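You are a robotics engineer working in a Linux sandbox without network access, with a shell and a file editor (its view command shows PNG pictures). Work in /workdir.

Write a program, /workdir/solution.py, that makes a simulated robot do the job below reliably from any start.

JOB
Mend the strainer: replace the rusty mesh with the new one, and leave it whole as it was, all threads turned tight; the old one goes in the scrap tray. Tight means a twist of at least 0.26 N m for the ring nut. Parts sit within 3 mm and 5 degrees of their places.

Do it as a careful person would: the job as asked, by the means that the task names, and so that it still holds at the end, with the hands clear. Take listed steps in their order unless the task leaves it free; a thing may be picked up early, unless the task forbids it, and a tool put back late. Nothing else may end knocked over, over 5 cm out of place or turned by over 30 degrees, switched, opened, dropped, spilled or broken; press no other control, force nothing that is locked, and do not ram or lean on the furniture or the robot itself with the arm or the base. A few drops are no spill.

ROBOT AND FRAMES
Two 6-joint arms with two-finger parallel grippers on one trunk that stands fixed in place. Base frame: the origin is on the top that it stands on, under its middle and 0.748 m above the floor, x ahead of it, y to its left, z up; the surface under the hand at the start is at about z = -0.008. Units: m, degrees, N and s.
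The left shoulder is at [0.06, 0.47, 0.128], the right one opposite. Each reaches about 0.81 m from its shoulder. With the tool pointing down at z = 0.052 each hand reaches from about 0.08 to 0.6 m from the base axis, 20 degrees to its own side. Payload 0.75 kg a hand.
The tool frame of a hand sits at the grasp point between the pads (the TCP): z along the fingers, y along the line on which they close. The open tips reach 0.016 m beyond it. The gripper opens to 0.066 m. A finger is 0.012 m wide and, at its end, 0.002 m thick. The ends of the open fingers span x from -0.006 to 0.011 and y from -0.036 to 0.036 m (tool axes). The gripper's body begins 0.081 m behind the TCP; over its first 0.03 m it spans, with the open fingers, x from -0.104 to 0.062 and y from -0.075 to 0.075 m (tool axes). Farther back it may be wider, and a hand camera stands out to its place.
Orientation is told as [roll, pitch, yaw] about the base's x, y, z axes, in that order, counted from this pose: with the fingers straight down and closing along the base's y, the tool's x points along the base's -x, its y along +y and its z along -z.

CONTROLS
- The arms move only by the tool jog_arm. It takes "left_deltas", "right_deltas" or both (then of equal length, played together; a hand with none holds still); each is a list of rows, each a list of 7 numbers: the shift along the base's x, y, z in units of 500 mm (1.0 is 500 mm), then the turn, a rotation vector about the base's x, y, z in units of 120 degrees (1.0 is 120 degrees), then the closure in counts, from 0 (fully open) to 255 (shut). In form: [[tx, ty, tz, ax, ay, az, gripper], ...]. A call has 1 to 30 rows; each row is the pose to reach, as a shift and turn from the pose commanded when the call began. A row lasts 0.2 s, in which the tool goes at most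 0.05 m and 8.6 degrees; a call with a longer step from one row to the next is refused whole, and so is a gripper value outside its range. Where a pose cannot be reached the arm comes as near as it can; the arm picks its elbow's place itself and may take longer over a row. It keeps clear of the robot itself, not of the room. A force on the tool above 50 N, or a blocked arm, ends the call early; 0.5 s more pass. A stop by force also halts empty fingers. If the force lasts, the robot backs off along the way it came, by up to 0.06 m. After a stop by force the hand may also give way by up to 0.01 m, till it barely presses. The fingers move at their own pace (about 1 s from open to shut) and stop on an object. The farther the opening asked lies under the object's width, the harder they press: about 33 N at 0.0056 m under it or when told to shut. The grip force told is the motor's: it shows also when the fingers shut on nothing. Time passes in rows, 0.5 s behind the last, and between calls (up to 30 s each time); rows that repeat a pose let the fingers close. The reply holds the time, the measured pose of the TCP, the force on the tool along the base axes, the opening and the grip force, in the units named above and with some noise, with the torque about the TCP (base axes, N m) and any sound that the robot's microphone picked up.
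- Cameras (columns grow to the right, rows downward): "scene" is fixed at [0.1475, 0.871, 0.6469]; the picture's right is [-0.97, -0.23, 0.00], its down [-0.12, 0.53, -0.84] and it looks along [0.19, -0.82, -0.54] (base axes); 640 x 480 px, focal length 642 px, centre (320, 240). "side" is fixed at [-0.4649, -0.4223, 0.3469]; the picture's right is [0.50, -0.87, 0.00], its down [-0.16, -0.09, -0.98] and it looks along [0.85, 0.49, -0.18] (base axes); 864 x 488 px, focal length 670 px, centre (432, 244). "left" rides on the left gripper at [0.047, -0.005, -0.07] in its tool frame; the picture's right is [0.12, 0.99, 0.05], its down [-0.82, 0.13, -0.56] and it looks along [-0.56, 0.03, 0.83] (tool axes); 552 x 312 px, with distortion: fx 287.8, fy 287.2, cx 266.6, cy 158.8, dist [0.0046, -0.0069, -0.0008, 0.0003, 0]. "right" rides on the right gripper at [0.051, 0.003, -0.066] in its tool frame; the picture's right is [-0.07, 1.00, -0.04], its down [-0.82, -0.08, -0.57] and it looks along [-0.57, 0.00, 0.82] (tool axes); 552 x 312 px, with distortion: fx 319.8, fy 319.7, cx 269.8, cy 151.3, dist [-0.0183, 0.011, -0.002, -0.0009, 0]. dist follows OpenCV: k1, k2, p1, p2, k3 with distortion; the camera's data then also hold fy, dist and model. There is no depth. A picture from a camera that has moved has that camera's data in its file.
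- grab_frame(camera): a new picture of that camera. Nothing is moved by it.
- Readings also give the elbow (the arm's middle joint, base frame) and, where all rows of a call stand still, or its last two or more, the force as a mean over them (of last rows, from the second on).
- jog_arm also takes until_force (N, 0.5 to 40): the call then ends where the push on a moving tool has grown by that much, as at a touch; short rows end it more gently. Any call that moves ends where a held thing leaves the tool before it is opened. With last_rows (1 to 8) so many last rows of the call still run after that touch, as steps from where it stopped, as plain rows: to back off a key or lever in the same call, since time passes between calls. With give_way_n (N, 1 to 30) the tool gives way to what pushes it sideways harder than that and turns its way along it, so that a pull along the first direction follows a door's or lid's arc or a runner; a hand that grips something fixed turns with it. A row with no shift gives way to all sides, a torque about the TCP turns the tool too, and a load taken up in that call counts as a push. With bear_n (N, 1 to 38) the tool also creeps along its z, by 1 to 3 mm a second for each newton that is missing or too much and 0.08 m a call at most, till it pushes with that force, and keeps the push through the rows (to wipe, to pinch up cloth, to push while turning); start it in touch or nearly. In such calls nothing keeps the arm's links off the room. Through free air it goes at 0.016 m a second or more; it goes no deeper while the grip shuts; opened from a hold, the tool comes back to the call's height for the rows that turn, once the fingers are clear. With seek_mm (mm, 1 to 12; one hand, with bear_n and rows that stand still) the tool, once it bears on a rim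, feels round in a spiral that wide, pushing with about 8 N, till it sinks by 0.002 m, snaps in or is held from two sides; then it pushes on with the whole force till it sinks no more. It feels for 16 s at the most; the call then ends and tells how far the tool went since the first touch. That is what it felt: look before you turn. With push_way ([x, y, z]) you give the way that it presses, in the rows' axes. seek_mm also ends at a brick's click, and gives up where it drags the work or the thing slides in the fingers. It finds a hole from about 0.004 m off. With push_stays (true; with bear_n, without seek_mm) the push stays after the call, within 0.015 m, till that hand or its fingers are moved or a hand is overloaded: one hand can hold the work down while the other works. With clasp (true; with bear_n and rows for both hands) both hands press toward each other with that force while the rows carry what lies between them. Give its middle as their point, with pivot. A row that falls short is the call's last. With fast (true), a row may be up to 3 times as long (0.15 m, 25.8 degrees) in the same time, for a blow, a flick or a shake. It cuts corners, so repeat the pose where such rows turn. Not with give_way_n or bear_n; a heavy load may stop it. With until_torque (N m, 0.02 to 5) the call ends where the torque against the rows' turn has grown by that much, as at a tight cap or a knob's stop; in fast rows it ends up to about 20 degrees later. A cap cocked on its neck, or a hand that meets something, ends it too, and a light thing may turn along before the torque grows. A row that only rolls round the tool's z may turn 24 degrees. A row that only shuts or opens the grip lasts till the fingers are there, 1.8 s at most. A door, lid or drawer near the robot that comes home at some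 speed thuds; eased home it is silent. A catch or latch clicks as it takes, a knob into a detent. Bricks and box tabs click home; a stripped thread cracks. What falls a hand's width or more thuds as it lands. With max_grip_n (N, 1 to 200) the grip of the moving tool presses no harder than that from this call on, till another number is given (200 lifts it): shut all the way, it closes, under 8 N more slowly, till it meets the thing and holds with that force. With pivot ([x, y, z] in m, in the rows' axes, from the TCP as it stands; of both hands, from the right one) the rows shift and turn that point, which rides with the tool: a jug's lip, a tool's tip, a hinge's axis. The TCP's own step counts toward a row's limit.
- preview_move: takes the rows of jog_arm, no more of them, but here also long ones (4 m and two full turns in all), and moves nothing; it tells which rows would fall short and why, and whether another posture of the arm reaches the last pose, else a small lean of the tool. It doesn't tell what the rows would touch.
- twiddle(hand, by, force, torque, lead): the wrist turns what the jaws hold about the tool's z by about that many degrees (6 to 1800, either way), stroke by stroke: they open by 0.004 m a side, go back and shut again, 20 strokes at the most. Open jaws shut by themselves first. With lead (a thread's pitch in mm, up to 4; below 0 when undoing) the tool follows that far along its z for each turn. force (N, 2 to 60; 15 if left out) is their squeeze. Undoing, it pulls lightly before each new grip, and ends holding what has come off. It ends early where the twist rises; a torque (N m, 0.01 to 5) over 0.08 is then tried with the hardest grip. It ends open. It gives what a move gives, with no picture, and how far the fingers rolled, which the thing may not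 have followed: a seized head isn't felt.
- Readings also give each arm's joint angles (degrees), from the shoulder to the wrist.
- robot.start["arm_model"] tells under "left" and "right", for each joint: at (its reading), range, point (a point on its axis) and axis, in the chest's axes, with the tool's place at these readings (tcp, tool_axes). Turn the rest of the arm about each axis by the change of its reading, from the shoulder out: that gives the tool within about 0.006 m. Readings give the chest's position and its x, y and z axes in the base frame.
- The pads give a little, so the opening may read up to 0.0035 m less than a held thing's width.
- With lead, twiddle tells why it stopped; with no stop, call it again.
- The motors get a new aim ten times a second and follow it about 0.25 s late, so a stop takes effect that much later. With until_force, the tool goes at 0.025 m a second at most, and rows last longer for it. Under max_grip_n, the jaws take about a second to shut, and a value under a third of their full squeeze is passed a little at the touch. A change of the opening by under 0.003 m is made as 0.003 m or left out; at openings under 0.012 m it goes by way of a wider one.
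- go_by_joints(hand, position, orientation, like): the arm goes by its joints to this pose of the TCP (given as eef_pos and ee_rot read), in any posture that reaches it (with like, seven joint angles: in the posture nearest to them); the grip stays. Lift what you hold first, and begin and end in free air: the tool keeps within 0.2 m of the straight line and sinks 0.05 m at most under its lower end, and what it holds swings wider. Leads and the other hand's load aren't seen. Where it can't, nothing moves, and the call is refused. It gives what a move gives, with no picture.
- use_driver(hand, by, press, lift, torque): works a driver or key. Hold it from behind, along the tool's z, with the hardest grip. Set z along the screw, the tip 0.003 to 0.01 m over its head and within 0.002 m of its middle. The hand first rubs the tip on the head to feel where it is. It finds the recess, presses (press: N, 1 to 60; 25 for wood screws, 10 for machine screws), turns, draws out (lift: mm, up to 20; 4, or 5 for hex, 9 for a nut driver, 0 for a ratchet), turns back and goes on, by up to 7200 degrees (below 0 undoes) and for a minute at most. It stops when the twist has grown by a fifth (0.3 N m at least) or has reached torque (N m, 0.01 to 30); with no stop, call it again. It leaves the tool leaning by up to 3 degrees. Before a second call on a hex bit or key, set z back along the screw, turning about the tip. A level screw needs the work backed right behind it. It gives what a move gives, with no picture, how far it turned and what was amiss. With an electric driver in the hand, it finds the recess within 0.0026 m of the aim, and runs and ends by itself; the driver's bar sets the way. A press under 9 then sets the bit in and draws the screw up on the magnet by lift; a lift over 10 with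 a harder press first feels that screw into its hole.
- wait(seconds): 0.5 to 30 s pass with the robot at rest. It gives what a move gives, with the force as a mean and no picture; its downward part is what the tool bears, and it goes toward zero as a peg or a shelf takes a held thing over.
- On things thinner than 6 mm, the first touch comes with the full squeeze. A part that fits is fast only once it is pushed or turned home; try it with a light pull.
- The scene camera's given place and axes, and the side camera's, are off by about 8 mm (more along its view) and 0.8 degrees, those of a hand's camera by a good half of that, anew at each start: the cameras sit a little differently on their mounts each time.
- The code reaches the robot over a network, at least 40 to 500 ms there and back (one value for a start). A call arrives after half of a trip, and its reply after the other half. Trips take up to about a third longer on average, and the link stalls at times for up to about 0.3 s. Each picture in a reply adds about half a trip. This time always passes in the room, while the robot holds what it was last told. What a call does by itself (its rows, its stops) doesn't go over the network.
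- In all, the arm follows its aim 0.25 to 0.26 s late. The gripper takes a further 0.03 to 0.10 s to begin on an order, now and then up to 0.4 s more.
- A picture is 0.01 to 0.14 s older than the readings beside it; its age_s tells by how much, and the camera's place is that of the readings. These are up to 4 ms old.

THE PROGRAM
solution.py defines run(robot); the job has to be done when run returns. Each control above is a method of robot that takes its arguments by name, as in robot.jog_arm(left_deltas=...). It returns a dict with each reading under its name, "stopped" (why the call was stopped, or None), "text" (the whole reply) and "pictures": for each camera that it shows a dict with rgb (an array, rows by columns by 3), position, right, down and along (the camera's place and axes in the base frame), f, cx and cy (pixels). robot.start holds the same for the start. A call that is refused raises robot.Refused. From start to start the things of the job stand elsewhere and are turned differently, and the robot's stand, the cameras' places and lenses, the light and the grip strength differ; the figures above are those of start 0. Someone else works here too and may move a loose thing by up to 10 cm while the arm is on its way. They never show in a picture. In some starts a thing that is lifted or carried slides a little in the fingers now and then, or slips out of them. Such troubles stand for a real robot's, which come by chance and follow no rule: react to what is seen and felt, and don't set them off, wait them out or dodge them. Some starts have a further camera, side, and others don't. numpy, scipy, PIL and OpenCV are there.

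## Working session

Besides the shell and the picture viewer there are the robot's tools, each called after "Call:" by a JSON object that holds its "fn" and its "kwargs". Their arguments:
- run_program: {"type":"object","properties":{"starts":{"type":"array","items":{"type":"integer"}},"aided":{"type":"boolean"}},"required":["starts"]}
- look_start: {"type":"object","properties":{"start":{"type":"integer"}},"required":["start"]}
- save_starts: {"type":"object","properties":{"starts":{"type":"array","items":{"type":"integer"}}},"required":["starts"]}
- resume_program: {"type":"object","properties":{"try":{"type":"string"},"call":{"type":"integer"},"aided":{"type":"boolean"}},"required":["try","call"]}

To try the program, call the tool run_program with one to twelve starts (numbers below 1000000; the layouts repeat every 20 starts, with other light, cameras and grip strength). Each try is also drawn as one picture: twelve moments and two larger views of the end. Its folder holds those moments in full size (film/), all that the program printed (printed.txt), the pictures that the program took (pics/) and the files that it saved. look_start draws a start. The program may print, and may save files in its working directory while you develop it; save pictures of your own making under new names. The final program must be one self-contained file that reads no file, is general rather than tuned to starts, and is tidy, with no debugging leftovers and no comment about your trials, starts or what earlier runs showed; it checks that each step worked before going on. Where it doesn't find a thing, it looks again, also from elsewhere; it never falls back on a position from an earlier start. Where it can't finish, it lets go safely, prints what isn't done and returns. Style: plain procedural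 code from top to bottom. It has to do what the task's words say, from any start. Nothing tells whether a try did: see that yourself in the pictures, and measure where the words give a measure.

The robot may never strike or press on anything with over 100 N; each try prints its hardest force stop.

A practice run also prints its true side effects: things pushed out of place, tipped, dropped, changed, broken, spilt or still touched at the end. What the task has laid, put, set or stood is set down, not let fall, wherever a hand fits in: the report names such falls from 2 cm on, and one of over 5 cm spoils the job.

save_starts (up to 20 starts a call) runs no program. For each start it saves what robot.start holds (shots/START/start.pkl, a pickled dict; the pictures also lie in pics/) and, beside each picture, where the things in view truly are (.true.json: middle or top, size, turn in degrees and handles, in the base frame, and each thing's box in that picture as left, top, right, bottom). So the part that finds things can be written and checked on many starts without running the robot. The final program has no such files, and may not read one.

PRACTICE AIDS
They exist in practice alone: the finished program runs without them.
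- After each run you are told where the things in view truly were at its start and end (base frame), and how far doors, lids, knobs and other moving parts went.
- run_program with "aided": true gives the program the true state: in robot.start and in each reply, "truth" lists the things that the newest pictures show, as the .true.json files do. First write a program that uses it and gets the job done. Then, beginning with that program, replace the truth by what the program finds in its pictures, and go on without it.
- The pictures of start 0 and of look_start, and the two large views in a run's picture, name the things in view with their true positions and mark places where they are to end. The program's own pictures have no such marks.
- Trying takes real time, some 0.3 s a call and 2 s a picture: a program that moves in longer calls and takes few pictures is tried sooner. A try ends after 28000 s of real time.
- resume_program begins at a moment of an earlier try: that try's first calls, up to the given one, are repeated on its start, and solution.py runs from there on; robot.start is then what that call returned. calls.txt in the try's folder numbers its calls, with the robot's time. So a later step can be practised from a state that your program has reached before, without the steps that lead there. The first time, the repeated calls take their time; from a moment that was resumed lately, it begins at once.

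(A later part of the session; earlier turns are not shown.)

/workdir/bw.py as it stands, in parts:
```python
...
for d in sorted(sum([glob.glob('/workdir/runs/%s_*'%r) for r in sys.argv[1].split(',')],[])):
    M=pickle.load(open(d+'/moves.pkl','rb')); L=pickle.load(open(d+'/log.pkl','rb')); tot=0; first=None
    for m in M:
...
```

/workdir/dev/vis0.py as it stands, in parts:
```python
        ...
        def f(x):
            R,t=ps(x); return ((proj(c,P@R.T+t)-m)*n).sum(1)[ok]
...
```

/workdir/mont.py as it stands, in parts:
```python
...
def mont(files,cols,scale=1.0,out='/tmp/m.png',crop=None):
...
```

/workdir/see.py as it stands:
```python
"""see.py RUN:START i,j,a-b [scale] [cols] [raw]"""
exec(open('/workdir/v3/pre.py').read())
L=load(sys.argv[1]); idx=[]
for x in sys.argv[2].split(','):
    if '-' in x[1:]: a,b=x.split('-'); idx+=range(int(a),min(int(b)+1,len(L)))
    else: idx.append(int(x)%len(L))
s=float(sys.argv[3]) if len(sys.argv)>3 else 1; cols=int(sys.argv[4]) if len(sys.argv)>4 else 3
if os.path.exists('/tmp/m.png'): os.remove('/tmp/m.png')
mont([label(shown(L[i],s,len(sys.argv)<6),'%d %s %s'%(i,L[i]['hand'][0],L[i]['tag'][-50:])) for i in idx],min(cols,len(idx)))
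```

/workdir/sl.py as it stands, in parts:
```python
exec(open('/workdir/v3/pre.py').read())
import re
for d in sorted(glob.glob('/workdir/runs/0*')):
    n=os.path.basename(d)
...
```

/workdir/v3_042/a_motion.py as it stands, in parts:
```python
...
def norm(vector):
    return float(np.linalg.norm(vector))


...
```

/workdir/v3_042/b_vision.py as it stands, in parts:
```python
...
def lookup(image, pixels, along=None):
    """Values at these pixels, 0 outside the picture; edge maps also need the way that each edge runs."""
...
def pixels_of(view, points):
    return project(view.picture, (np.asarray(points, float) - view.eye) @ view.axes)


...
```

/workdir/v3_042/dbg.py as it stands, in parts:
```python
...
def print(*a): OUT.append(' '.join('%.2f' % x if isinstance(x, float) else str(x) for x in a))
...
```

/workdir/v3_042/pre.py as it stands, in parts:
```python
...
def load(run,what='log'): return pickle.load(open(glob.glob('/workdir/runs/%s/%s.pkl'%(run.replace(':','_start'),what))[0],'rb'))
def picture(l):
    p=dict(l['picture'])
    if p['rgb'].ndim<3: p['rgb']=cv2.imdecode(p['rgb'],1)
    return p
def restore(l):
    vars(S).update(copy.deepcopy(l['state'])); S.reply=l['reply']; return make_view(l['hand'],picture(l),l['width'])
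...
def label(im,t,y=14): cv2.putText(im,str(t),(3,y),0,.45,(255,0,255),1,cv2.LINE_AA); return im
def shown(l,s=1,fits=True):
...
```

```bash
cd /workdir && cat > sl2.py <<'E'
exec(open('/workdir/v3/pre.py').read())
for d in sorted(glob.glob('/workdir/runs/0*')):
    n=os.path.basename(d)
    if int(n[:3])<int(sys.argv[1]) or not os.path.exists(d+'/moves.pkl'): continue
    M=pickle.load(open(d+'/moves.pkl','rb')); out=[]
    for a,b in zip(M,M[1:]):
        if a.get('foot') is not None and b.get('foot') is not None and a['hand']==b['hand'] and abs(a['w']-b['w'])>0.25: out.append('%s t%.0f w%.1f>%.1f'%(b['by'][:40],b['t'],a['w'],b['w']))
        if 'put_down/release' in b['by'] and 'put_down/release' not in a['by'] and a.get('foot') is not None and 'open_up' in b['by'] and abs((a['foot']-a['head'])[2])>5: out.append('foot %.1f'%(a['foot']-a['head'])[2])
    if out: print(n.replace('_start',':'),*out,sep=' | ')
E
python3 sl2.py 22; grep -n '^#' runs/045_start10013/out.txt
```

```text
022:0 | scrap/put_down/travel/glide t414 w23.9>23.6 | fit_part/seat/come_over/travel/glide t835 w46.8>45.6
022:14 | set_aside/lift_off/feel/creep t143 w47.0>46.6
022:3 | set_aside/lift_off/grip/nudge t132 w46.8>65.7
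026:2 | scrap/put_down/glide t323 w23.4>23.1
026:7 | fit_part/seat/feel/creep t334 w23.1>23.5
027:2 | fit_part/seat/grip/nudge t556 w13.6>19.9
027:5 | fit_part/seat/grip/nudge t601 w13.5>19.5 | fit_part/seat/release/ease/nudge t612 w19.5>19.8
027:6 | fit_part/seat/feel/nudge t354 w24.0>23.6 | fit_part/seat/grip/nudge t406 w13.6>19.6 | fit_part/seat/feel/nudge t412 w19.6>20.0
027:8 | fit_part/seat/grip/nudge t559 w13.6>20.0 | fit_part/seat/release/ease/nudge t572 w20.0>19.6
029:10 | fit_part/seat/grip/nudge t542 w13.4>19.6 | fit_part/seat/feel/nudge t546 w19.6>19.9 | fit_part/seat/release/ease/nudge t550 w20.1>19.6 | fit_part/seat/release/ease/nudge t551 w19.6>20.1 | fit_part/seat/release/ease/nudge t552 w20.1>19.7
029:11 | scrap/put_down/travel/glide t305 w23.7>23.1 | fit_part/seat/grip/nudge t404 w13.4>19.7 | fit_part/seat/feel/nudge t414 w19.9>20.2 | fit_part/seat/release/ease/nudge t415 w20.2>19.7
029:14 | fit_part/seat/grip/nudge t480 w13.3>19.6 | fit_part/seat/feel/creep t586 w37.7>37.4
029:15 | fit_part/seat/feel/nudge t514 w13.4>13.7 | fit_part/seat/ease/nudge t516 w13.7>13.4 | fit_part/seat/grip/nudge t520 w13.4>18.5 | fit_part/seat/feel/nudge t522 w18.5>19.9 | fit_part/seat/feel/nudge t526 w19.9>20.2 | fit_part/seat/release/ease/nudge t532 w20.2>19.6 | fit_part/seat/release/ease/nudge t534 w19.6>19.9
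029:2 | fit_part/seat/find_head/gaze/travel/glid t406 w23.8>23.4 | fit_part/seat/grip/nudge t491 w13.6>19.9 | fit_part/seat/feel/creep t492 w19.9>19.6
029:32 | fit_part/seat/grip/nudge t650 w13.5>20.0
029:9 | survey/find_standing/hand_over/glide t163 w23.5>23.8 | fit_part/seat/grip/nudge t658 w13.4>19.6
032:18 | fit_part/seat/pass_gate/feel/creep t562 w37.1>37.7 | fit_part/seat/feel/nudge t568 w37.7>38.1 | fit_part/seat/feel/creep t569 w38.1>37.7
034:1005 | fit_bowl/fit_part/seat/pass_gate/feel/cr t624 w37.7>36.7
034:7014 | draw_plug/travel/glide t267 w13.5>13.2 | fit_bowl/fit_part/seat/pass_gate/feel/cr t537 w37.7>38.0 | fit_bowl/fit_part/seat/pass_gate/feel/cr t538 w38.0>37.7
045:200 | fit_part/seat/feel/nudge t512 w13.3>13.7 | fit_part/seat/release/ease/nudge t513 w13.7>13.3 | fit_bowl/fit_part/seat/pass_gate/feel/cr t620 w38.1>37.7
045:219 | open_up/lift_off/glide t225 w38.0>38.4 | foot 24.1
1:#0 survey t 0.00 L 0 M 0
4:#1 open_up t 34.40 L 9 M 12
12:#2 draw_plug t 267.50 L 35 M 170
15:#3 free_old_mesh t 299.50 L 41 M 192
21:#4 scrap t 337.80 L 50 M 206
22:#5 fit_part right new mesh t 365.90 L 54 M 223
26:#6 fit_part left plug t 421.30 L 66 M 263
30:#7 press_plug t 461.80 L 71 M 296
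32:#8 fit_bowl t 488.80 L 75 M 320
38:#9 screw t 569.70 L 91 M 383
65:#10 clear_hands t 861.40 L 124 M 616
```

```bash
cd /workdir && python3 tr.py 045:10013 326 384 bowl | cut -c1-260; python3 see.py 045:10013 79-90 0.8 4
```

```text
  L78 bowl 0.40 d1.2,-0.3,0.1 a-0.7,0.4; T:bowl 178,176 z3 y-143 t0
326 l take/settle/glide 18.4,146.6,43.2 y-53 F 0,-1,1 w65.5   
  L79 bowl 0.31 d0.3,0.4,1.1 a-0.1,0.2; T:bowl 178,176 z3 y-143 t0
327 l seize/grip/nudge 18.1,146.6,42.9 y-53 F -1,1,14 w37.8   
  L80 bowl 0.35 d0.6,-0.1,1.5 a-0.3,0.2; T:bowl 178,176 z3 y-143 t0
328 l fit_part/take/glide 18.9,147.5,75.1 y-53 F -0,1,-3 w37.8 foot 19.3,147.4,34.4  
  L81 bowl 0.33 d-1.2,0.3,-0.7 a0.2,0.5; T:bowl 179,177 z35 y-143 t0
329 l gaze/travel/glide 18.6,147.1,116.7 y-53 F -0,0,-3 w37.9 foot 18.0,147.1,75.3  
330 l gaze/travel/glide -5.4,106.7,174.0 y-11 F -1,3,-1 w37.8 foot -6.3,106.4,132.7  
  L82 bowl 0.27 d-0.6,-0.1,-18.0 a0.1,0.2; head 0.33 d0.0,0.0,0.0 a-0.0,0.0; T:bowl 154,137 z115 y-102 t0
331 l come_over/travel/glide -6.0,107.5,195.8 y-11 F 0,0,-3 w37.8 foot -8.1,106.8,136.4  
332 l come_over/travel/glide -0.0,-0.0,189.4 y-11 F -1,4,-2 w37.8 foot -1.7,-0.0,130.0  
333 l come_over/travel/glide -0.0,-1.1,190.0 y-11 F -0,5,-2 w37.8 foot -1.8,-0.9,130.6  
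  L83 bowl 0.31 d0.1,0.3,-3.4 a0.5,-0.3; head 0.23 d0.0,-0.6,-1.3 a-0.7,0.3; T:bowl 159,29 z131 y-102 t0
334 l hover/settle/creep 1.8,-1.0,196.4 y-11 F 1,-5,1 w37.8 foot 0.5,-0.9,134.1  
  L84 bowl 0.32 d-0.1,-0.1,-0.6 a0.3,0.2; head 0.22 d0.0,-0.0,0.0 a-0.1,0.2; T:bowl 158,30 z136 y-102 t1
335 l hover/settle/creep 1.7,0.5,195.0 y-10 F 1,-6,0 w37.8 foot 0.7,0.5,132.2  
  L85 bowl 0.31 d0.0,0.0,-0.1 a-0.2,0.0; head 0.23 d0.2,-0.1,0.0 a-0.0,0.1; T:bowl 158,32 z135 y-101 t2
336 l pass_gate/feel/creep 0.5,-0.2,193.3 y-11 F 1,-4,1 w37.8 foot -0.3,-0.0,130.5   | -0.1,-0.1,123.5/1  | -0.0,-0.6,119.4/1  | 0.0,0.8,113.9/0 
340 l hover/settle/creep 1.0,1.2,172.2 y-11 F 2,-5,0 w37.8 foot -0.1,1.4,109.4   | 0.6,0.6,109.9/-2  | 0.8,-2.1,111.5/-1  | -0.4,1.7,109.1/-1  | -0.1,-0.9,111.6/-2  | 0.3,-0.6,111.0/1  | 0.1,1.0,108.6/2 
  L86 bowl 0.29 d0.0,0.1,-0.1 a-0.1,-0.3; head 0.28 d0.7,0.2,0.1 a-0.0,-0.0; T:bowl 157,32 z111 y-102 t2
347 l pass_gate/feel/creep 0.9,-0.4,170.1 y-11 F -1,-0,1 w37.8 foot -0.1,0.1,107.3   | 0.3,-0.9,106.1/2  | 0.2,-0.1,103.2/2  | 1.1,-1.7,102.0/11 
351 l pass_gate/feel/nudge 2.1,-1.6,164.1 y-11 F 1,-3,11 w37.8 foot 1.4,-1.7,101.3  
352 l hover/settle/glide 0.9,-0.2,171.4 y-11 F 0,-0,-3 w37.8 foot -0.1,0.2,108.6  
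  L87 bowl 0.29 d0.1,-0.0,0.1 a-0.1,-0.1; head 0.27 d-0.3,-0.2,-0.2 a0.0,-0.0; T:bowl 158,31 z111 y-102 t2
353 l pass_gate/feel/creep 2.6,-0.8,172.1 y-11 F 0,-4,-1 w37.8 foot 1.5,-1.1,109.3   | 2.8,-0.1,107.3/0  | 2.5,0.0,105.6/1  | 2.4,0.6,103.5/0  | 2.5,-0.3,102.6/1  | 2.5,-0.7,102.2/3  | 2.7,0.3,99.1/-2  | 4.6,1.5,95.9/1  | 0.6,0.6,89.9/-0  | 0.7,-0.3,85.8/2  | 
366 l hover/settle/creep 0.7,-0.4,129.7 y-11 F -0,-1,1 w37.8 foot -0.4,-0.3,66.9  
  L88 bowl 0.30 d-0.1,0.1,-0.1 a0.1,-0.1; head 0.30 d1.2,0.2,0.2 a0.0,0.1; T:bowl 157,31 z69 y-102 t2
367 l hover/settle/creep 0.2,-0.9,130.9 y-11 F -2,4,-1 w37.8 foot -1.0,-0.0,68.1   | -0.3,0.2,67.8/-2 
  L89 bowl 0.30 d-0.0,-0.0,0.1 a0.1,-0.7; head 0.33 d-0.2,-0.2,0.1 a0.1,0.0; T:bowl 159,31 z70 y-102 t2
369 l pass_gate/feel/creep 1.7,-1.7,128.1 y-11 F 0,-0,1 w37.8 foot 0.4,-1.3,65.3   | 1.0,-0.2,62.9/1  | -0.5,-0.0,62.3/1  | -0.3,0.4,58.9/1  | 0.9,0.0,58.4/1  | 0.8,-0.7,55.4/1  | 0.7,-0.3,53.6/2  | 1.0,0.2,50.3/6 
377 l seat/feel/nudge 2.0,0.1,113.1 y-11 F 2,-2,8 w37.8 foot 1.0,0.2,50.3  
378 l seat/feel/nudge 2.5,-0.3,112.7 y-11 F 2,-2,11 w37.8 foot 1.7,-0.5,49.9  
379 l seat/feel/nudge 2.5,-0.9,112.2 y-11 F 2,-3,15 w37.8 foot 1.7,-1.3,49.4  
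380 l release/ease/nudge 2.3,-0.6,112.2 y-11 F 3,-2,4 w37.8 foot 1.5,-0.9,49.4  
381 l release/grip/nudge 0.1,2.4,111.4 y-11 F 0,2,0 w65.8   
382 l seat/release/glide 0.3,0.2,180.2 y-11 F -0,1,-2 w65.8   
  L90 head 0.34 d-1.6,0.4,-0.3 a0.7,-0.5; knob 0.42 d0.3,-0.0,-0.0 a-1.0,0.1; T:bowl 160,30 z53 y-102 t0
383 l straddle/grip/nudge -0.4,1.4,180.5 y-11 F 0,0,-1 w65.8   
```

View /tmp/m.png

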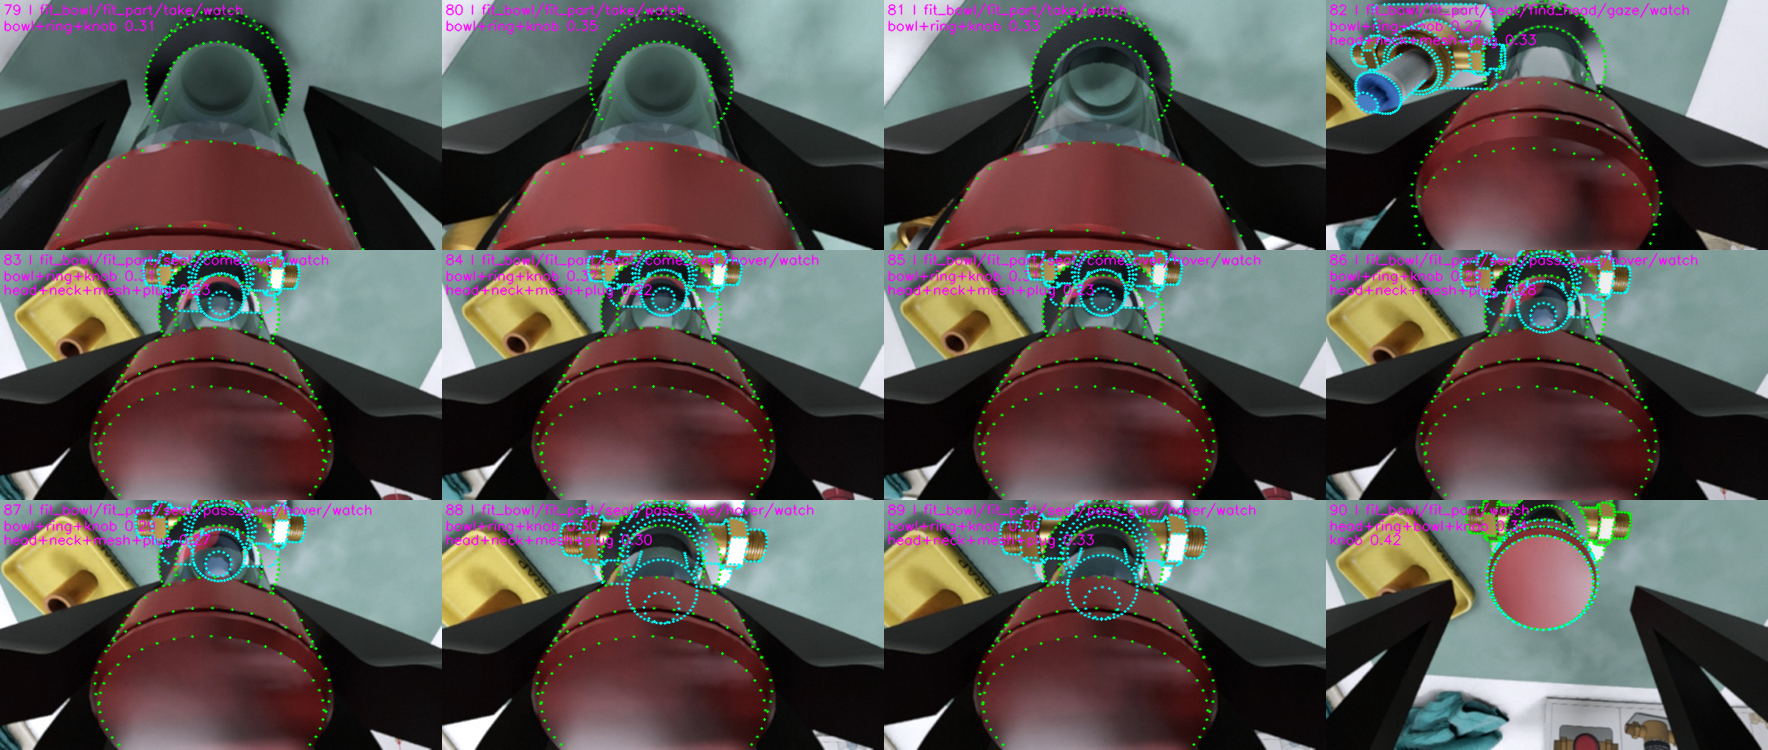

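```bash
cd /workdir && for s in 5010 10013 212 216 218 200; do echo == $s; sed -n '/^#9/,$p' runs/045_start$s/out.txt | grep -v '^grip\|^palm' | cut -c1-150 | awk '/pinch/{printf "P%d ", NF-1; next} {print}'; done
```

```text
== 5010
#9 screw t 650.40 L 92 M 337
P6 P1 tight 0.23 0.03 0.42 3.00 7.70 1079.51
tight 0.24 0.03 0.41 3.10 12.50 1079.51
tight 0.25 0.03 0.40 3.00 9.60 1079.51
tight 0.24 0.03 0.38 2.90 18.20 1079.51
tight 0.48 0.03 0.37 2.90 10.20 1079.51
#10 clear_hands t 921.50 L 116 M 507
== 10013
#9 screw t 569.70 L 91 M 383
P8 P1 tight 0.29 0.06 0.42 3.00 15.00 1069.06
tight 0.32 0.06 0.41 3.00 11.90 1069.06
tight 0.34 0.06 0.40 3.00 10.60 1069.06
tight 0.32 0.06 0.38 3.80 3.10 1078.16
tight 0.32 0.07 0.37 1.70 10.20 1084.27
tight 0.34 0.07 0.36 1.50 9.30 1084.27
tight 0.33 0.07 0.35 0.90 15.30 1084.27
tight 0.29 0.07 0.34 3.40 8.10 1084.27
tight 0.34 0.07 0.32 3.30 12.00 1084.27
tight 0.33 0.07 0.31 3.10 11.30 1084.27
tight 0.35 0.07 0.31 3.10 6.20 1084.27
tight 0.26 0.07 0.31 2.30 10.30 1084.27
tight 0.27 0.07 0.31 3.50 7.70 1100.91
tight 0.33 0.07 0.31 3.50 7.20 1100.91
tight 0.45 0.07 0.31 3.40 10.20 1100.91
#10 clear_hands t 861.40 L 124 M 616
== 212
#9 screw t 685.40 L 112 M 429
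P3 P5 P4 P1 tight 0.41 0.06 0.42 3.20 8.20 1085.03
tight 0.75 0.06 0.41 3.20 16.90 1085.03
#10 clear_hands t 931.40 L 144 M 625
== 216
#9 screw t 668.10 L 90 M 351
P2 P9 P1 tight 0.27 0.05 0.42 3.20 11.10 1103.71
tight 0.65 0.05 0.41 3.20 13.70 1103.71
#10 clear_hands t 985.90 L 123 M 550
== 218
#9 screw t 696.30 L 95 M 360
P4 P5 P1 tight 0.43 0.06 0.42 1.70 4.40 1079.96
tight 0.66 0.06 0.41 1.30 15.40 1079.96
#10 clear_hands t 963.50 L 125 M 519
== 200
#9 screw t 632.20 L 89 M 386
P9 P1 tight 0.35 0.06 0.42 2.60 11.50 1085.06
tight 0.67 0.06 0.41 2.60 9.70 1085.06
#10 clear_hands t 884.60 L 120 M 564
```

```bash
cd /workdir && cat v3/b_vision.py | cut -c1-220
```

```text
# ---------------------------------------------------------------- cameras

def camera_axes(picture):
    return Rotation.from_matrix(np.array([picture["right"], picture["down"], picture["along"]]).T).as_matrix()


def project(picture, points):
    """Pixels of points given in the camera's axes."""
    depth = np.maximum(points[..., 2], 1e-3)
    x, y = points[..., 0] / depth, points[..., 1] / depth
    k1, k2, p1, p2, k3 = picture.get("dist", np.zeros(5))
    r2 = np.minimum(x * x + y * y, 2.5)
    scale = 1 + k1 * r2 + k2 * r2 ** 2 + k3 * r2 ** 3
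    x, y = (x * scale + 2 * p1 * x * y + p2 * (r2 + 2 * x * x), y * scale + p1 * (r2 + 2 * y * y) + 2 * p2 * x * y)
    return np.stack([picture["f"] * x + picture["cx"] - 0.5, picture.get("fy", picture["f"]) * y + picture["cy"] - 0.5], -1)


def profiles(image, pixels, normals, reach):
    """Slope of the image along a short line through each pixel."""
    offsets = np.arange(-reach - 1, reach + 1.01, 0.5)
    spots = (pixels[:, None] + offsets[None, :, None] * normals[:, None]).astype(np.float32)
    values = cv2.remap(image, spots[..., 0], spots[..., 1], cv2.INTER_LINEAR, borderMode=cv2.BORDER_REPLICATE)
    return offsets[2:-2], (values[:, 4:] - values[:, :-4]) / 2


def peaks(offsets, slopes):
    index, rows = np.clip(slopes.argmax(1), 1, len(offsets) - 2), np.arange(len(slopes))
    a, b, c = slopes[rows, index - 1], slopes[rows, index], slopes[rows, index + 1]
    fine = np.clip(0.5 * (a - c) / np.minimum(a - 2 * b + c, -1e-6), -1, 1)
    return offsets[index] + 0.5 * fine, np.where((b >= a) & (b >= c), b, 0)


# Three edges of a finger in the tool's axes, and the part of each that the camera sees.
FINGER_EDGES = np.array([[[-17.96, 4.61, -30], [-0.83, -0.12, 17]],
                         [[-2, 0.01, 15.14], [8, 0.15, 15.44]],
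                         [[7.93, 0.94, 17], [17.42, 21.69, -30]]])
FINGER_SPANS = [np.linspace(0, 0.93, 20), np.linspace(0.25, 0.75, 6), np.linspace(0.05, 0.8, 20)]
FINGER_OUTLINE = np.array([[-27, 7, -55], [-2, -0.3, 16.5], [8.6, -0.3, 16.5], [8.6, 1.5, 16.5],
                           [21, 29, -46], [21, 90, -46], [-27, 90, -55]])


def calibrate(hand, picture):
    """Find how the hand's camera truly sits from the fingers in its picture."""
    p, R = read_pose(hand)
    spot, axes = R.T @ (np.array(picture["position"]) * 1000 - p), R.T @ camera_axes(picture)
    S.told_mount[hand] = spot, axes
    points, tangents = [], []
    for side in (-1, 1):
        for edge, span in zip(FINGER_EDGES, FINGER_SPANS):
            a, b = (edge + [0, opening(hand) / 2, 0]) * [1, side, 1]
            points.append(a + span[:, None] * (b - a))
            tangents.append(np.tile(side * (b - a) / norm(b - a), (len(span), 1)))
    points, tangents = np.vstack(points), np.vstack(tangents)
    image = np.log(cv2.GaussianBlur(picture["rgb"].astype(np.float32).mean(2), (0, 0), 0.7) + 40)

    def seen(x, where):
        return project(picture, (where - spot - x[:3]) @ (turn(x[3:]) @ axes))

    x, spread = np.zeros(6), np.array([4, 4, 4, 0.3, 0.3, 0.3])
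    for reach in (30, 25, 18, 12, 8, 4, 3, 2, 2):
        pixels = seen(x, points)
        along = seen(x, points + 0.1 * tangents) - pixels
        normals = along[:, ::-1] * [1, -1] / np.linalg.norm(along, axis=1)[:, None]
        offset, strength = peaks(*profiles(image, pixels, normals, reach))
        good = (strength > 0.08) & (pixels > 4).all(1) & (pixels < np.array(image.shape[::-1]) - 5).all(1)
        found = pixels + offset[:, None] * normals
        x = least_squares(lambda y: np.r_[((seen(y, points) - found) * normals).sum(1)[good] / max(0.5, reach / 5), y / spread],
                          x, loss="soft_l1").x
    S.mount[hand] = spot + x[:3], turn(x[3:]) @ axes


def tints_of(picture):
    """Red over green, green over blue and lightness, as logarithms."""
    red, green, blue = np.moveaxis(np.log(cv2.GaussianBlur(picture["rgb"].astype(np.float32), (0, 0), 1.5) + 8), 2, 0)
    return np.array([red - green, green - blue, np.minimum(np.minimum(red, green), blue)])


def white_of(picture):
    """The tint of the lightest part of a picture that is not overexposed, which is the white table."""
    tints = tints_of(picture)[:, cv2.dilate(picture["rgb"].max(2), np.ones((5, 5))) < 250]
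    return np.median(tints[:, tints[2] >= np.percentile(tints[2], 92)], axis=1)[:, None, None]


COLOURS = {
    "red": lambda warm, yellow, light: (warm > 0.3) & (yellow < 0.45 * warm),
    "rust": lambda warm, yellow, light: (warm > 0.03) & (warm + yellow > 0.15),
    "blue": lambda warm, yellow, light: yellow < -0.1,
    "white": lambda warm, yellow, light: (np.hypot(warm, yellow) < 0.13) & (light > -1.1),
    "yellow": lambda warm, yellow, light: (yellow > 0.15) & (np.abs(warm - 0.04) < 0.12 + 0.1 * yellow),
    "board": lambda warm, yellow, light: np.hypot(warm + 0.24, yellow - 0.12) < 0.15,
}


def coloured(view, colour):
    return COLOURS[colour](*view.tints) & ~view.hidden


def edge_maps(image):
    """How much of an edge each pixel is, for eight directions of the edge's normal."""
    gx, gy = [cv2.Sobel(image, cv2.CV_32F, *order, scale=1 / 8) for order in ((1, 0), (0, 1))]
    slopes = np.array([np.linalg.norm(gx * np.cos(a) + gy * np.sin(a), axis=2) for a in np.arange(8) * np.pi / 8], np.float32)
    merit = slopes / (slopes + 8)
    return np.array([cv2.GaussianBlur(layer, (0, 0), 1.0) for layer in merit - np.roll(merit, 4, axis=0)])


def lookup(image, pixels, along=None):
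    """Values at these pixels, 0 outside the picture; edge maps also need the way that each edge runs."""
    height, width = image.shape[-2:]
    u, v = np.round(pixels[..., 0]).astype(int), np.round(pixels[..., 1]).astype(int)
    index = np.clip(v, 0, height - 1), np.clip(u, 0, width - 1)
    if along is not None:
        index = np.round(np.arctan2(along[:, 0], -along[:, 1]) * 8 / np.pi).astype(int) % 8, *index
    return image[index] * ((u >= 0) & (u < width) & (v >= 0) & (v < height))


def make_view(hand, picture, width):
    """A hand camera's picture with the camera's place and axes, and where the fingers hide the scene."""
    told_spot, told_axes = S.told_mount[hand]
    spot, axes = S.mount[hand]
    R = camera_axes(picture) @ told_axes.T
    p = np.array(picture["position"]) * 1000 - R @ told_spot
    tool = as_true(hand, p, R)
    fingers = np.zeros(picture["rgb"].shape[:2], np.uint8)
    plain = {key: value for key, value in picture.items() if key != "dist"}
    for side in (-1, 1):
        corners = (FINGER_OUTLINE + [0, width / 2, 0]) * [1, side, 1]
        cv2.fillPoly(fingers, [np.round(project(plain, (corners - spot) @ axes)).astype(np.int32)], 1)
    hidden = cv2.dilate(fingers, np.ones((7, 7)), borderType=cv2.BORDER_CONSTANT, borderValue=1) > 0
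    image = np.log(cv2.GaussianBlur(picture["rgb"].astype(np.float32), (0, 0), 0.8) + 50) * 150
    return types.SimpleNamespace(
        hand=hand, picture=picture, tcp=p, tool=tool, eye=p + tool @ spot, axes=tool @ axes, hidden=hidden,
        image=image, edges=edge_maps(image), tints=tints_of(picture) - S.white[hand])


def look(hand):
    return make_view(hand, S.robot.grab_frame(camera=hand)["pictures"][hand], opening(hand))


def pixels_of(view, points):
    return project(view.picture, (np.asarray(points, float) - view.eye) @ view.axes)


def rays_of(view, pixels):
    picture = view.picture
    matrix = np.array([[picture["f"], 0, picture["cx"]], [0, picture.get("fy", picture["f"]), picture["cy"]], [0, 0, 1.0]])
    flat = cv2.undistortPoints(np.asarray(pixels, float).reshape(-1, 1, 2) + 0.5, matrix,
                               np.array(picture.get("dist", np.zeros(5)), float)).reshape(-1, 2)
    return np.c_[flat, np.ones(len(flat))] @ view.axes.T


def spots_at(view, pixels, height):
    """Where the rays through these pixels meet a level plane."""
    rays = rays_of(view, pixels)
    return view.eye + rays * ((height - view.eye[2]) / np.minimum(rays[:, 2], -1e-3))[:, None]


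# ---------------------------------------------------------------- edge models

def rim(radius, z, count=48):
    angles = np.arange(count) * 2 * np.pi / count
    return (np.c_[radius * np.cos(angles), radius * np.sin(angles), np.full(count, z)],
            np.c_[-np.sin(angles), np.cos(angles), np.zeros(count)])


def segment(a, b, count):
    a, b = np.array(a, float), np.array(b, float)
    return np.linspace(a, b, count + 2)[1:-1], np.tile((b - a) / norm(b - a), (count, 1))


def flanks(radius, z0, z1, eye, count=8):
    """The two outline edges of an upright cylinder."""
    distance = norm(eye[:2])
    if distance < radius * 1.02:
        return []
    angles = np.arctan2(eye[1], eye[0]) + np.array([-1, 1]) * np.arccos(radius / distance)
    return [segment([x, y, z0], [x, y, z1], count) for x, y in zip(radius * np.cos(angles), radius * np.sin(angles))]


def covered(points, eye, solids, margin=0.15):
    """Which points lie behind one of these upright cylinders (radius, bottom, top)."""
    result, way = np.zeros(len(points), bool), eye - points
    way[:, 2] += 1e-9
    for radius, z0, z1 in solids:
        a, b = (z0 + margin - points[:, 2]) / way[:, 2], (z1 - margin - points[:, 2]) / way[:, 2]
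        low, high = np.maximum(np.minimum(a, b), 0), np.minimum(np.maximum(a, b), 1)
        nearest = np.clip(-(points[:, :2] * way[:, :2]).sum(1) / (way[:, :2] ** 2).sum(1), low, high)
        result |= (low < high) & (np.linalg.norm(points[:, :2] + nearest[:, None] * way[:, :2], axis=1) < radius - margin)
    return result


def join(curves):
    return np.vstack([points for points, _ in curves]), np.vstack([tangents for _, tangents in curves])


def head_edges(eye):
    """Foot plate, body and pipe ends of the head; its x runs along the pipes."""
    curves = [rim(26.8, 5.3, 40), *flanks(26.8, 5.3, 40, eye, 4)]
    for side in (-1, 1):
        curves += [segment([-45.5, side * 40, 5.3], [45.5, side * 40, 5.3], 20),
                   segment([side * 54.6, -31, 5.3], [side * 54.6, 31, 5.3], 16)]
    corner, tangents = rim(9.1, 5.3, 16)
    slanted = (np.abs(corner[:, :2]) > 0.1).all(1)
    curves.append((corner[slanted] + np.sign(corner[slanted]) * [45.5, 30.9, 0], tangents[slanted]))
    centre, lay, stand = np.array([0, 0, 24.7]), [1, 2, 0], [2, 0, 1]
    pipe_eye = (eye - centre)[lay]
    corners = np.radians(60 * np.arange(7))
    corners = np.c_[17 * np.cos(corners), 17 * np.sin(corners), np.zeros(7)]
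    pipes = []
    for side in (-1, 1):
        pipes += [*flanks(12.75, side * 28, side * 40.6, pipe_eye, 4), *flanks(10.4, side * 52, side * 66, pipe_eye, 4),
                  rim(10.1, side * 66, 24)]
        for a, b in zip(corners, corners[1:]):
            pipes += [segment(a + side * 40.6 * UP, a + side * 52 * UP, 3),
                      *[segment(a + side * x * UP, b + side * x * UP, 4) for x in (40.6, 52)]]
    points, tangents = join(curves + [(p[:, stand] + centre, t[:, stand]) for p, t in pipes])
    solids = [(12.75, -40.6, 40.6), (10.1, -66, 66), (14.7, 40.6, 52), (14.7, -52, -40.6)]
    keep = ~covered((points - centre)[:, lay], pipe_eye, solids, 0.05) & ~covered(points, eye, [(26.8, 5.3, 45)])
    return points[keep], tangents[keep]


def edges_of(stack, eye):
    """Visible edges of parts stacked on one axis, given as {name: height of its foot}."""
    curves, solids = [], []
    for name, foot in stack.items():
        shape = SHAPES[name]
        if name == "head":
            curves.append(head_edges(eye))
        curves += [rim(radius, foot + z, count) for radius, z, count in shape["rims"]]
        for radius, z0, z1, count in shape["flanks"]:
            curves += flanks(radius, foot + z0, foot + z1, eye, count)
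        solids += [(radius, foot + z0, foot + z1) for radius, z0, z1 in shape["solids"]]
    points, tangents = join(curves)
    keep = ~covered(points, eye, solids)
    keep[0] |= not keep.any()
    return points[keep], tangents[keep]


def outline(view, stack, origin, axes):
    """A placed stack's edge points, their pixels and the way that each edge runs in the picture."""
    points, tangents = edges_of(stack, (view.eye - origin) @ axes)
    points = points @ axes.T + origin
    pixels = pixels_of(view, points)
    along = pixels_of(view, points + 0.05 * tangents @ axes.T) - pixels
    return points, pixels, along / (np.linalg.norm(along, axis=1)[:, None] + 1e-12)


def sides_of(view, pixels, origin, axes):
    """Weights that average an outline's points over each of its four sides."""
    a, b = pixels_of(view, [origin, origin + axes[:, 2]])
    offsets = pixels - (pixels.min(0) + pixels.max(0)) / 2
    angles = np.degrees(np.arctan2(offsets[:, 1], offsets[:, 0])) - bearing(b - a)
    member = (np.round(angles / 90) % 4)[:, None] == np.arange(4)
    return member / np.maximum(member.sum(0), 1)


def judge(view, stack, origin, axes):
    """A placed stack with scores for how well the picture bears it out, in all and on its weakest side."""
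    _, pixels, along = outline(view, stack, origin, axes)
    seen = lookup(~view.hidden, pixels)
    merit = lookup(view.edges, pixels, along) * seen
    return types.SimpleNamespace(origin=origin, axes=axes, seen=seen.mean(), score=merit.sum() / max(seen.sum(), 0.3 * len(seen)),
                                 weakest=(merit @ sides_of(view, pixels, origin, axes)).min())


def best(fits):
    return max(fits, key=lambda fit: fit.score, default=None)


def clearest(fits):
    return max(fits, key=lambda fit: fit.score + fit.weakest + fit.seen / 5, default=None)


def track(view, stack, origin, axes, spread, pivot=0.0):
    """Fit a stack's edges to the picture, from a guess with this spread (shift and turn, in the stack's axes)."""
    spread, centre = np.array(spread, float), pivot * UP

    def pose(x):
        R = axes @ turn(x[3:])
        return origin + axes @ (centre + x[:3]) - R @ centre, R

    def measure(x, reach):
        p, R = pose(x)
        points, pixels, along = outline(view, stack, p, R)
        keep = lookup(~view.hidden, pixels)
        keep[0] |= not keep.any()
        points, pixels, along = (points[keep] - p) @ R, pixels[keep], along[keep]
        normals = along[:, ::-1] * [1, -1]
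        lines = [profiles(view.image, pixels + side * along, normals, reach) for side in (-1.2, 0, 1.2)]
        moved = [pixels_of(view, points @ R.T + p) for p, R in map(pose, x + np.eye(6) / 100)]
        return lines[0][0], np.linalg.norm(sum(slopes for _, slopes in lines) / 3, axis=2), ((moved - pixels) * normals).sum(2).T * 100

    offsets, slopes, J = measure(np.zeros(6), 45)
    merit = slopes / (slopes + 12)
    merit -= cv2.blur(merit, (25, 1))
    random, trials, rows = np.random.default_rng(0), np.zeros((1, 6)), np.arange(len(J))
    for count, blur, scale in ((6000, 5, 1), (3000, 3.6, 0.4), (2000, 2.4, 0.16), (1500, 1.6, 0.064)):
        soft = cv2.GaussianBlur(merit, (0, 1), sigmaX=blur, sigmaY=0.01)
        trials = trials[random.integers(len(trials), size=count)] + random.normal(size=(count, 6)) * spread * scale
        index = np.clip(np.round((trials @ J.T - offsets[0]) * 2).astype(int), 0, len(offsets) - 1)
        score = soft[rows, index].mean(1) - 0.001 * ((trials / spread) ** 2).sum(1)
        trials = trials[np.argsort(-score)[:count // 100]]
    x = trials[0]
    for reach in (3, 2.5, 2, 1.5):
        offsets, slopes, J = measure(x, reach)
        offset, strength = peaks(offsets, slopes)
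        step, scale = np.zeros(6), reach / 4
        for _ in range(4):
            miss = J @ step - offset
            weight = (strength > 4) * strength / (strength + 8) / (scale ** 2 + miss ** 2) / 2
            step -= np.linalg.solve(J.T @ (J * weight[:, None]) + np.diag(spread ** -2), J.T @ (weight * miss) + (x + step) / spread ** 2)
        x = x + step
    return judge(view, stack, *pose(x))


def scan(view, stack, origin, axes, reach, plane=np.eye(3)[:, :2]):
    """Score the places of a stack on a plane round a guess; gives (score, origin, axes) for each tile of it."""
    edges, results = view.edges * ~view.hidden, []
    tile = float(np.clip(norm(origin - view.eye) / 6, 20, 45))
    count = int(np.ceil(reach / tile - 0.5))
    for shift in tile * (np.argwhere(np.ones((2 * count + 1,) * 2)) - count):
        p = origin + plane @ shift
        distance = (p - view.eye) @ view.axes[:, 2]
        if norm(shift) > reach + tile / 2 or not 40 < distance < 520 or norm((p - view.eye) @ view.axes[:, :2] * [1, 1.5]) > 1.5 * distance:
            continue
        points, pixels, along = outline(view, stack, p, axes)
        side = int(np.clip(tile * view.picture["f"] / distance / 1.5, 4, 40))
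        steps = (np.argwhere(np.ones((side, side))) + 0.5) / side - 0.5
        J = np.array([pixels_of(view, points + way * tile / 2) - pixels_of(view, points - way * tile / 2) for way in plane.T])
        sides = lookup(edges, pixels + np.tensordot(steps, J, 1), along) @ sides_of(view, pixels, p, axes)
        score = sides.mean(1) + sides.min(1)
        results.append((float(score.max()), p + tile * plane @ steps[score.argmax()], axes))
    return results
```

```bash
cd /workdir && cat > ly.py <<'E'
exec(open('/workdir/v3/pre.py').read())
L=load('045:209')
ims=[]
for i,l in enumerate(L[:40]):
    T=[t for t in l['truth'] or [] if 'new' in t['name']]
    if 'find_part' not in l['tag']: continue
    print(i,l['tag'][-40:],l['reply']['right_eef_pos'],[(np.array(t['centre'])*1000,t['yaw'],t['tilt'],t.get('box')) for t in T], ['%.2f'%f['score'] for f in sorted(l['fits'],key=lambda f:-f['score'])[:3]])
    if T and len(ims)<12: ims.append(label(shown(l,1,False),i))
print(T)
mont(ims,3)
E
python3 ly.py | cut -c1-260
```

```text
7 ind_standing/find_part/search/gaze/watch [0.1401, -0.1026, 0.2335] [(array([  41., -104.,   10.]), 79.0, 90, None)] ['0.24', '0.24', '0.23']
8 ind_standing/find_part/search/gaze/watch [0.1397, -0.1028, 0.2364] [(array([  41., -104.,   10.]), 79.0, 90, None)] ['0.29', '0.24', '0.21']
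9 ind_standing/find_part/search/gaze/watch [0.1158, -0.2052, 0.2403] [(array([  41., -104.,   10.]), 79.0, 90, None)] ['0.27', '0.19', '0.16']
10 ind_standing/find_part/search/gaze/watch [0.2085, -0.1517, 0.236] [(array([  41., -104.,   10.]), 79.0, 90, None)] ['0.19', '0.19', '0.19']
11 ind_standing/find_part/search/gaze/watch [0.2042, -0.0358, 0.2344] [(array([  41., -104.,   10.]), 79.0, 90, None)] ['0.28', '0.19', '0.17']
12 ind_standing/find_part/search/gaze/watch [0.1547, -0.0201, 0.2348] [(array([  41., -104.,   10.]), 79.0, 90, None)] ['0.23', '0.21', '0.19']
13 ind_standing/find_part/search/gaze/watch [0.0684, -0.1388, 0.2398] [(array([  41., -104.,   10.]), 79.0, 90, None)] ['0.25', '0.24', '0.24']
14 nding/find_part/search/detect/gaze/watch [0.0527, -0.143, 0.111] [(array([  41., -104.,   10.]), 79.0, 90, None)] ['0.26', '0.24', '0.16']
15 ind_standing/find_part/search/gaze/watch [0.0983, -0.29, 0.2351] [(array([  41., -104.,   10.]), 79.0, 90, None)] ['0.35', '0.35', '0.30']
16 ind_standing/find_part/search/gaze/watch [0.2142, -0.2526, 0.2362] [(array([  41., -104.,   10.]), 79.0, 90, None)] ['0.26', '0.25', '0.24']
17 ind_standing/find_part/search/gaze/watch [0.2963, -0.1342, 0.2323] [(array([  41., -104.,   10.]), 79.0, 90, None)] ['0.28', '0.22', '0.18']
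18 ind_standing/find_part/search/gaze/watch [0.2723, -0.0142, 0.2326] [(array([  41., -104.,   10.]), 79.0, 90, None)] ['0.31', '0.29', '0.29']
19 ind_standing/find_part/search/gaze/watch [0.1669, 0.0245, 0.2319] [(array([  41., -104.,   10.]), 79.0, 90, None)] ['0.20', '0.18', '0.18']
20 ind_standing/find_part/search/gaze/watch [0.1009, 0.0333, 0.2326] [(array([  41., -104.,   10.]), 79.0, 90, None)] ['0.24', '0.23', '0.22']
21 nding/find_part/search/detect/gaze/watch [0.2393, 0.0132, 0.1795] [(array([  41., -104.,   10.]), 79.0, 90, None)] ['0.19', '0.15', '0.12']
22 ind_standing/find_part/search/gaze/watch [-0.0396, -0.148, 0.2374] [(array([  41., -104.,   10.]), 79.0, 90, None)] ['0.22', '0.21', '0.19']
23 ind_standing/find_part/search/gaze/watch [0.0086, -0.2085, 0.2411] [(array([  41., -104.,   10.]), 79.0, 90, None)] ['0.22', '0.22', '0.20']
29 ind_standing/find_part/search/gaze/watch [0.1373, -0.1055, 0.2341] [(array([  41., -104.,   10.]), 79.0, 90, None)] ['0.24', '0.24', '0.21']
30 ind_standing/find_part/search/gaze/watch [0.1383, -0.1053, 0.2355] [(array([  41., -104.,   10.]), 79.0, 90, None)] ['0.26', '0.26', '0.20']
31 ind_standing/find_part/search/gaze/watch [0.1179, -0.2012, 0.2389] [(array([  41., -104.,   10.]), 79.0, 90, None)] ['0.35', '0.26', '0.25']
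32 ind_standing/find_part/search/gaze/watch [0.2112, -0.1503, 0.236] [(array([  41., -104.,   10.]), 79.0, 90, None)] ['0.19', '0.19', '0.18']
33 ind_standing/find_part/search/gaze/watch [0.2058, -0.0354, 0.2313] [(array([  41., -104.,   10.]), 79.0, 90, None)] ['0.29', '0.20', '0.19']
34 ind_standing/find_part/search/gaze/watch [0.1535, -0.0212, 0.2315] [(array([  41., -104.,   10.]), 79.0, 90, None)] ['0.22', '0.20', '0.18']
35 ind_standing/find_part/search/gaze/watch [0.0664, -0.1395, 0.237] [(array([  41., -104.,   10.]), 79.0, 90, None)] ['0.26', '0.25', '0.25']
36 ind_standing/find_part/search/gaze/watch [0.1007, -0.2898, 0.2388] [(array([  41., -104.,   10.]), 79.0, 90, None)] ['0.35', '0.33', '0.30']
37 ind_standing/find_part/search/gaze/watch [0.2138, -0.2514, 0.2343] [(array([  41., -104.,   10.]), 79.0, 90, None)] ['0.25', '0.23', '0.23']
38 nding/find_part/search/detect/gaze/watch [0.0507, -0.1452, 0.1069] [(array([  41., -104.,   10.]), 79.0, 90, None)] ['0.26', '0.25', '0.22']
39 ind_standing/find_part/search/gaze/watch [0.2974, -0.1325, 0.2335] [(array([  41., -104.,   10.]), 79.0, 90, None)] ['0.27', '0.27', '0.21']
[{'name': 'new mesh', 'centre': [0.041, -0.104, 0.01], 'size': [0.025, 0.025, 0.055], 'yaw': 79.0, 'tilt': 90, 'foot_top_z': [-0.005, 0.025]}]
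```

View /tmp/m.png

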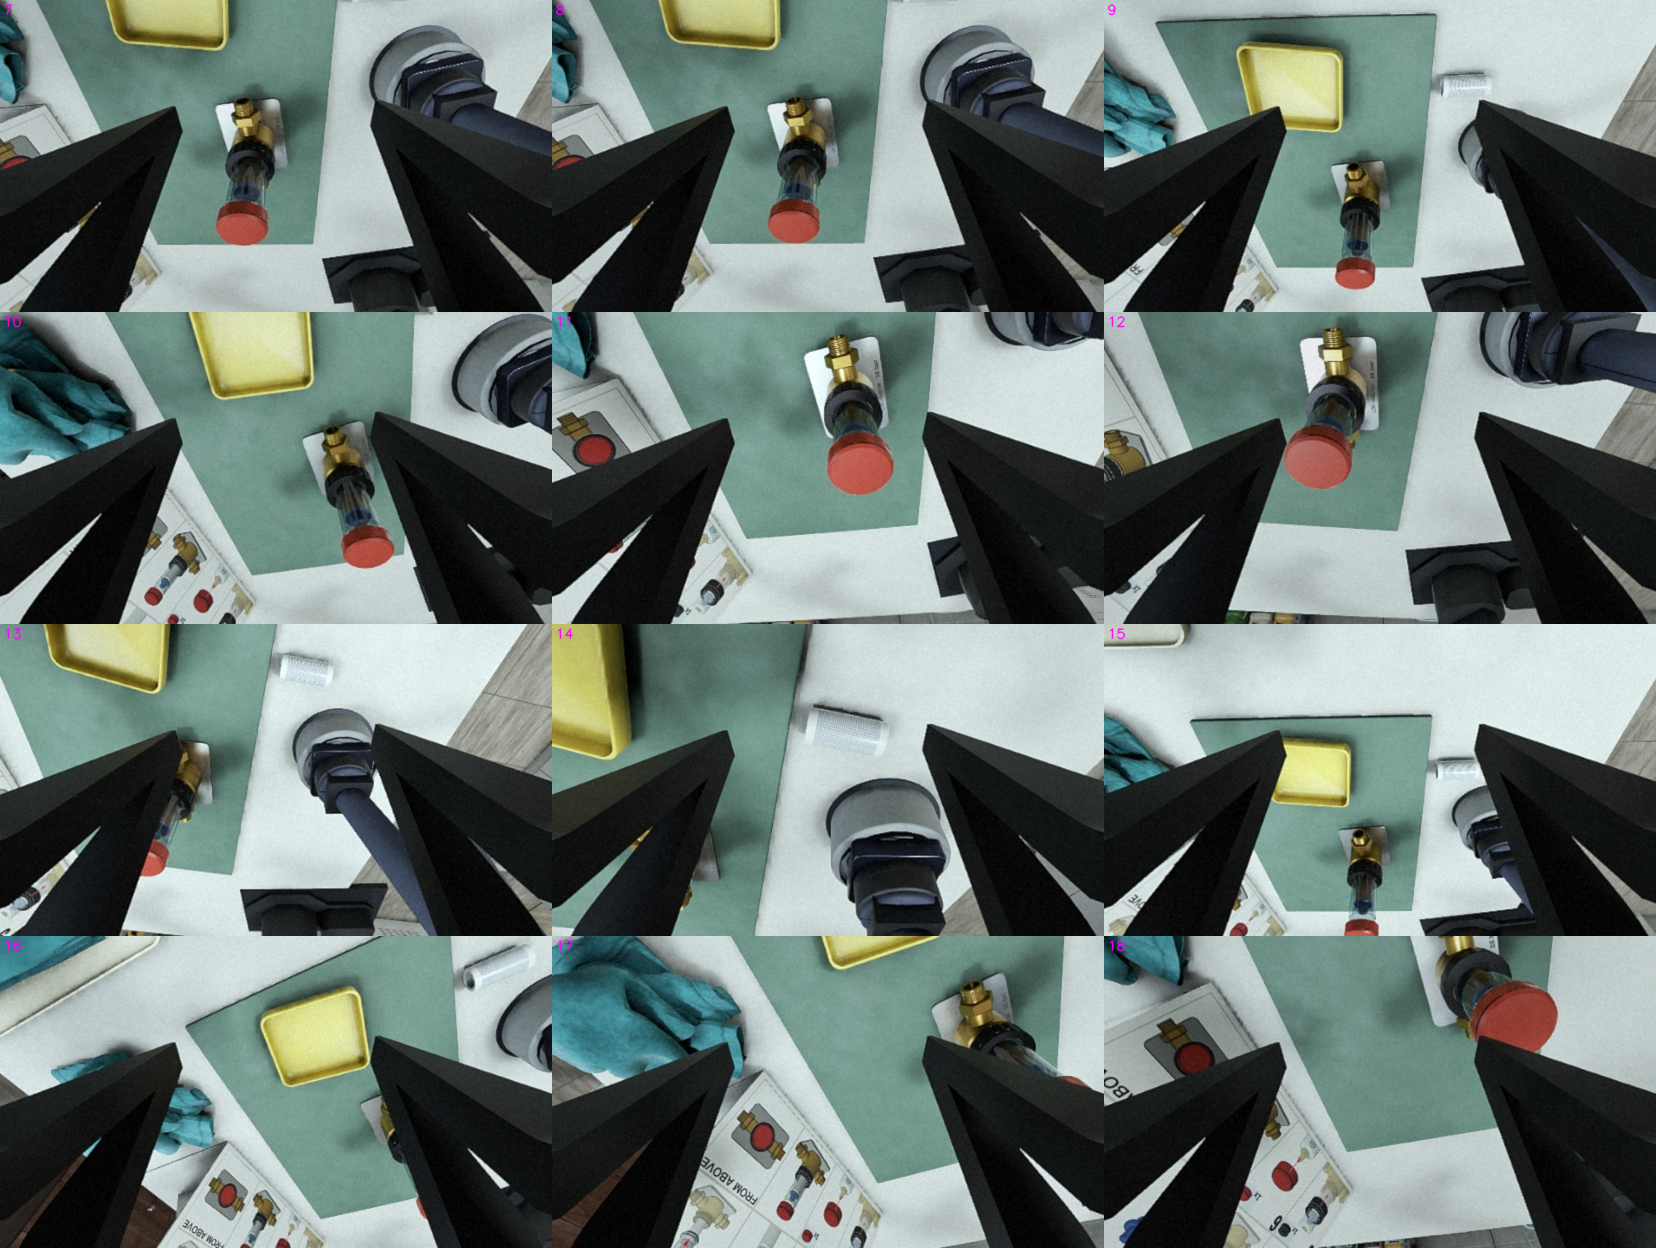

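```bash
cd /workdir && cat > ly.py <<'E'
exec(open('/workdir/v3/pre.py').read())
from multiprocessing import Pool
cv2.setNumThreads(1)
D=[]
for r in '045:209 045:212 033:9 033:32 032:9 032:32 029:9 029:32'.split():
    L=load(r); T=None
    for i,l in enumerate(L[:45]):
        t=[t for t in l['truth'] or [] if 'new' in t['name']]
        if t: T=t[0]
        if l['tag'].startswith('survey') and ('find_part' in l['tag'] or 'take_lying' in l['tag']) and not l['state']['held']['right'] and T and T['tilt']>45: D.append((r,i,l,T))
pickle.dump(D,open('/tmp/lying.pkl','wb')); print(len(D))
ims=[]
for r,i,l,T in D:
    v=restore(l); c=np.array(T['centre'])*1000; u=pixels_of(v,c)
    if lookup(~v.hidden,u[None])[0]:
        s=v.picture['f']/norm(c-v.eye)*50
        M=np.array([[s/75,0,u[0]-s],[0,s/75,u[1]-s]]); ims.append(label(cv2.warpAffine(v.picture['rgb'],M,(150,150),flags=cv2.INTER_CUBIC|cv2.WARP_INVERSE_MAP),'%s %d'%(r,i)))
mont(ims,11)
E
python3 ly.py; cat ed.py
```

```text
112

def sub(f,a,b,n=1):
    f='/workdir/v3/'+[x for x in __import__('os').listdir('/workdir/v3') if x.startswith(f)][0]
    s=open(f).read(); assert s.count(a)==1 or (n==0 and a in s),(f,a,s.count(a)); open(f,'w').write(s.replace(a,b))
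def fn(name,new):
    "replace a top-level function"
    import glob,re
    for f in glob.glob('/workdir/v3/[a-z]_*.py'):
        s=open(f).read(); m=re.search(r'^def %s\(.*\n(?:(?:[ ].*)?\n)*'%name,s,re.M)
        if m:
            old=m.group(0); tail=old[len(old.rstrip('\n')):]
            open(f,'w').write(s[:m.start()]+(new.strip('\n')+tail if new.strip() else '')+s[m.end():]); return
    raise KeyError(name)
```

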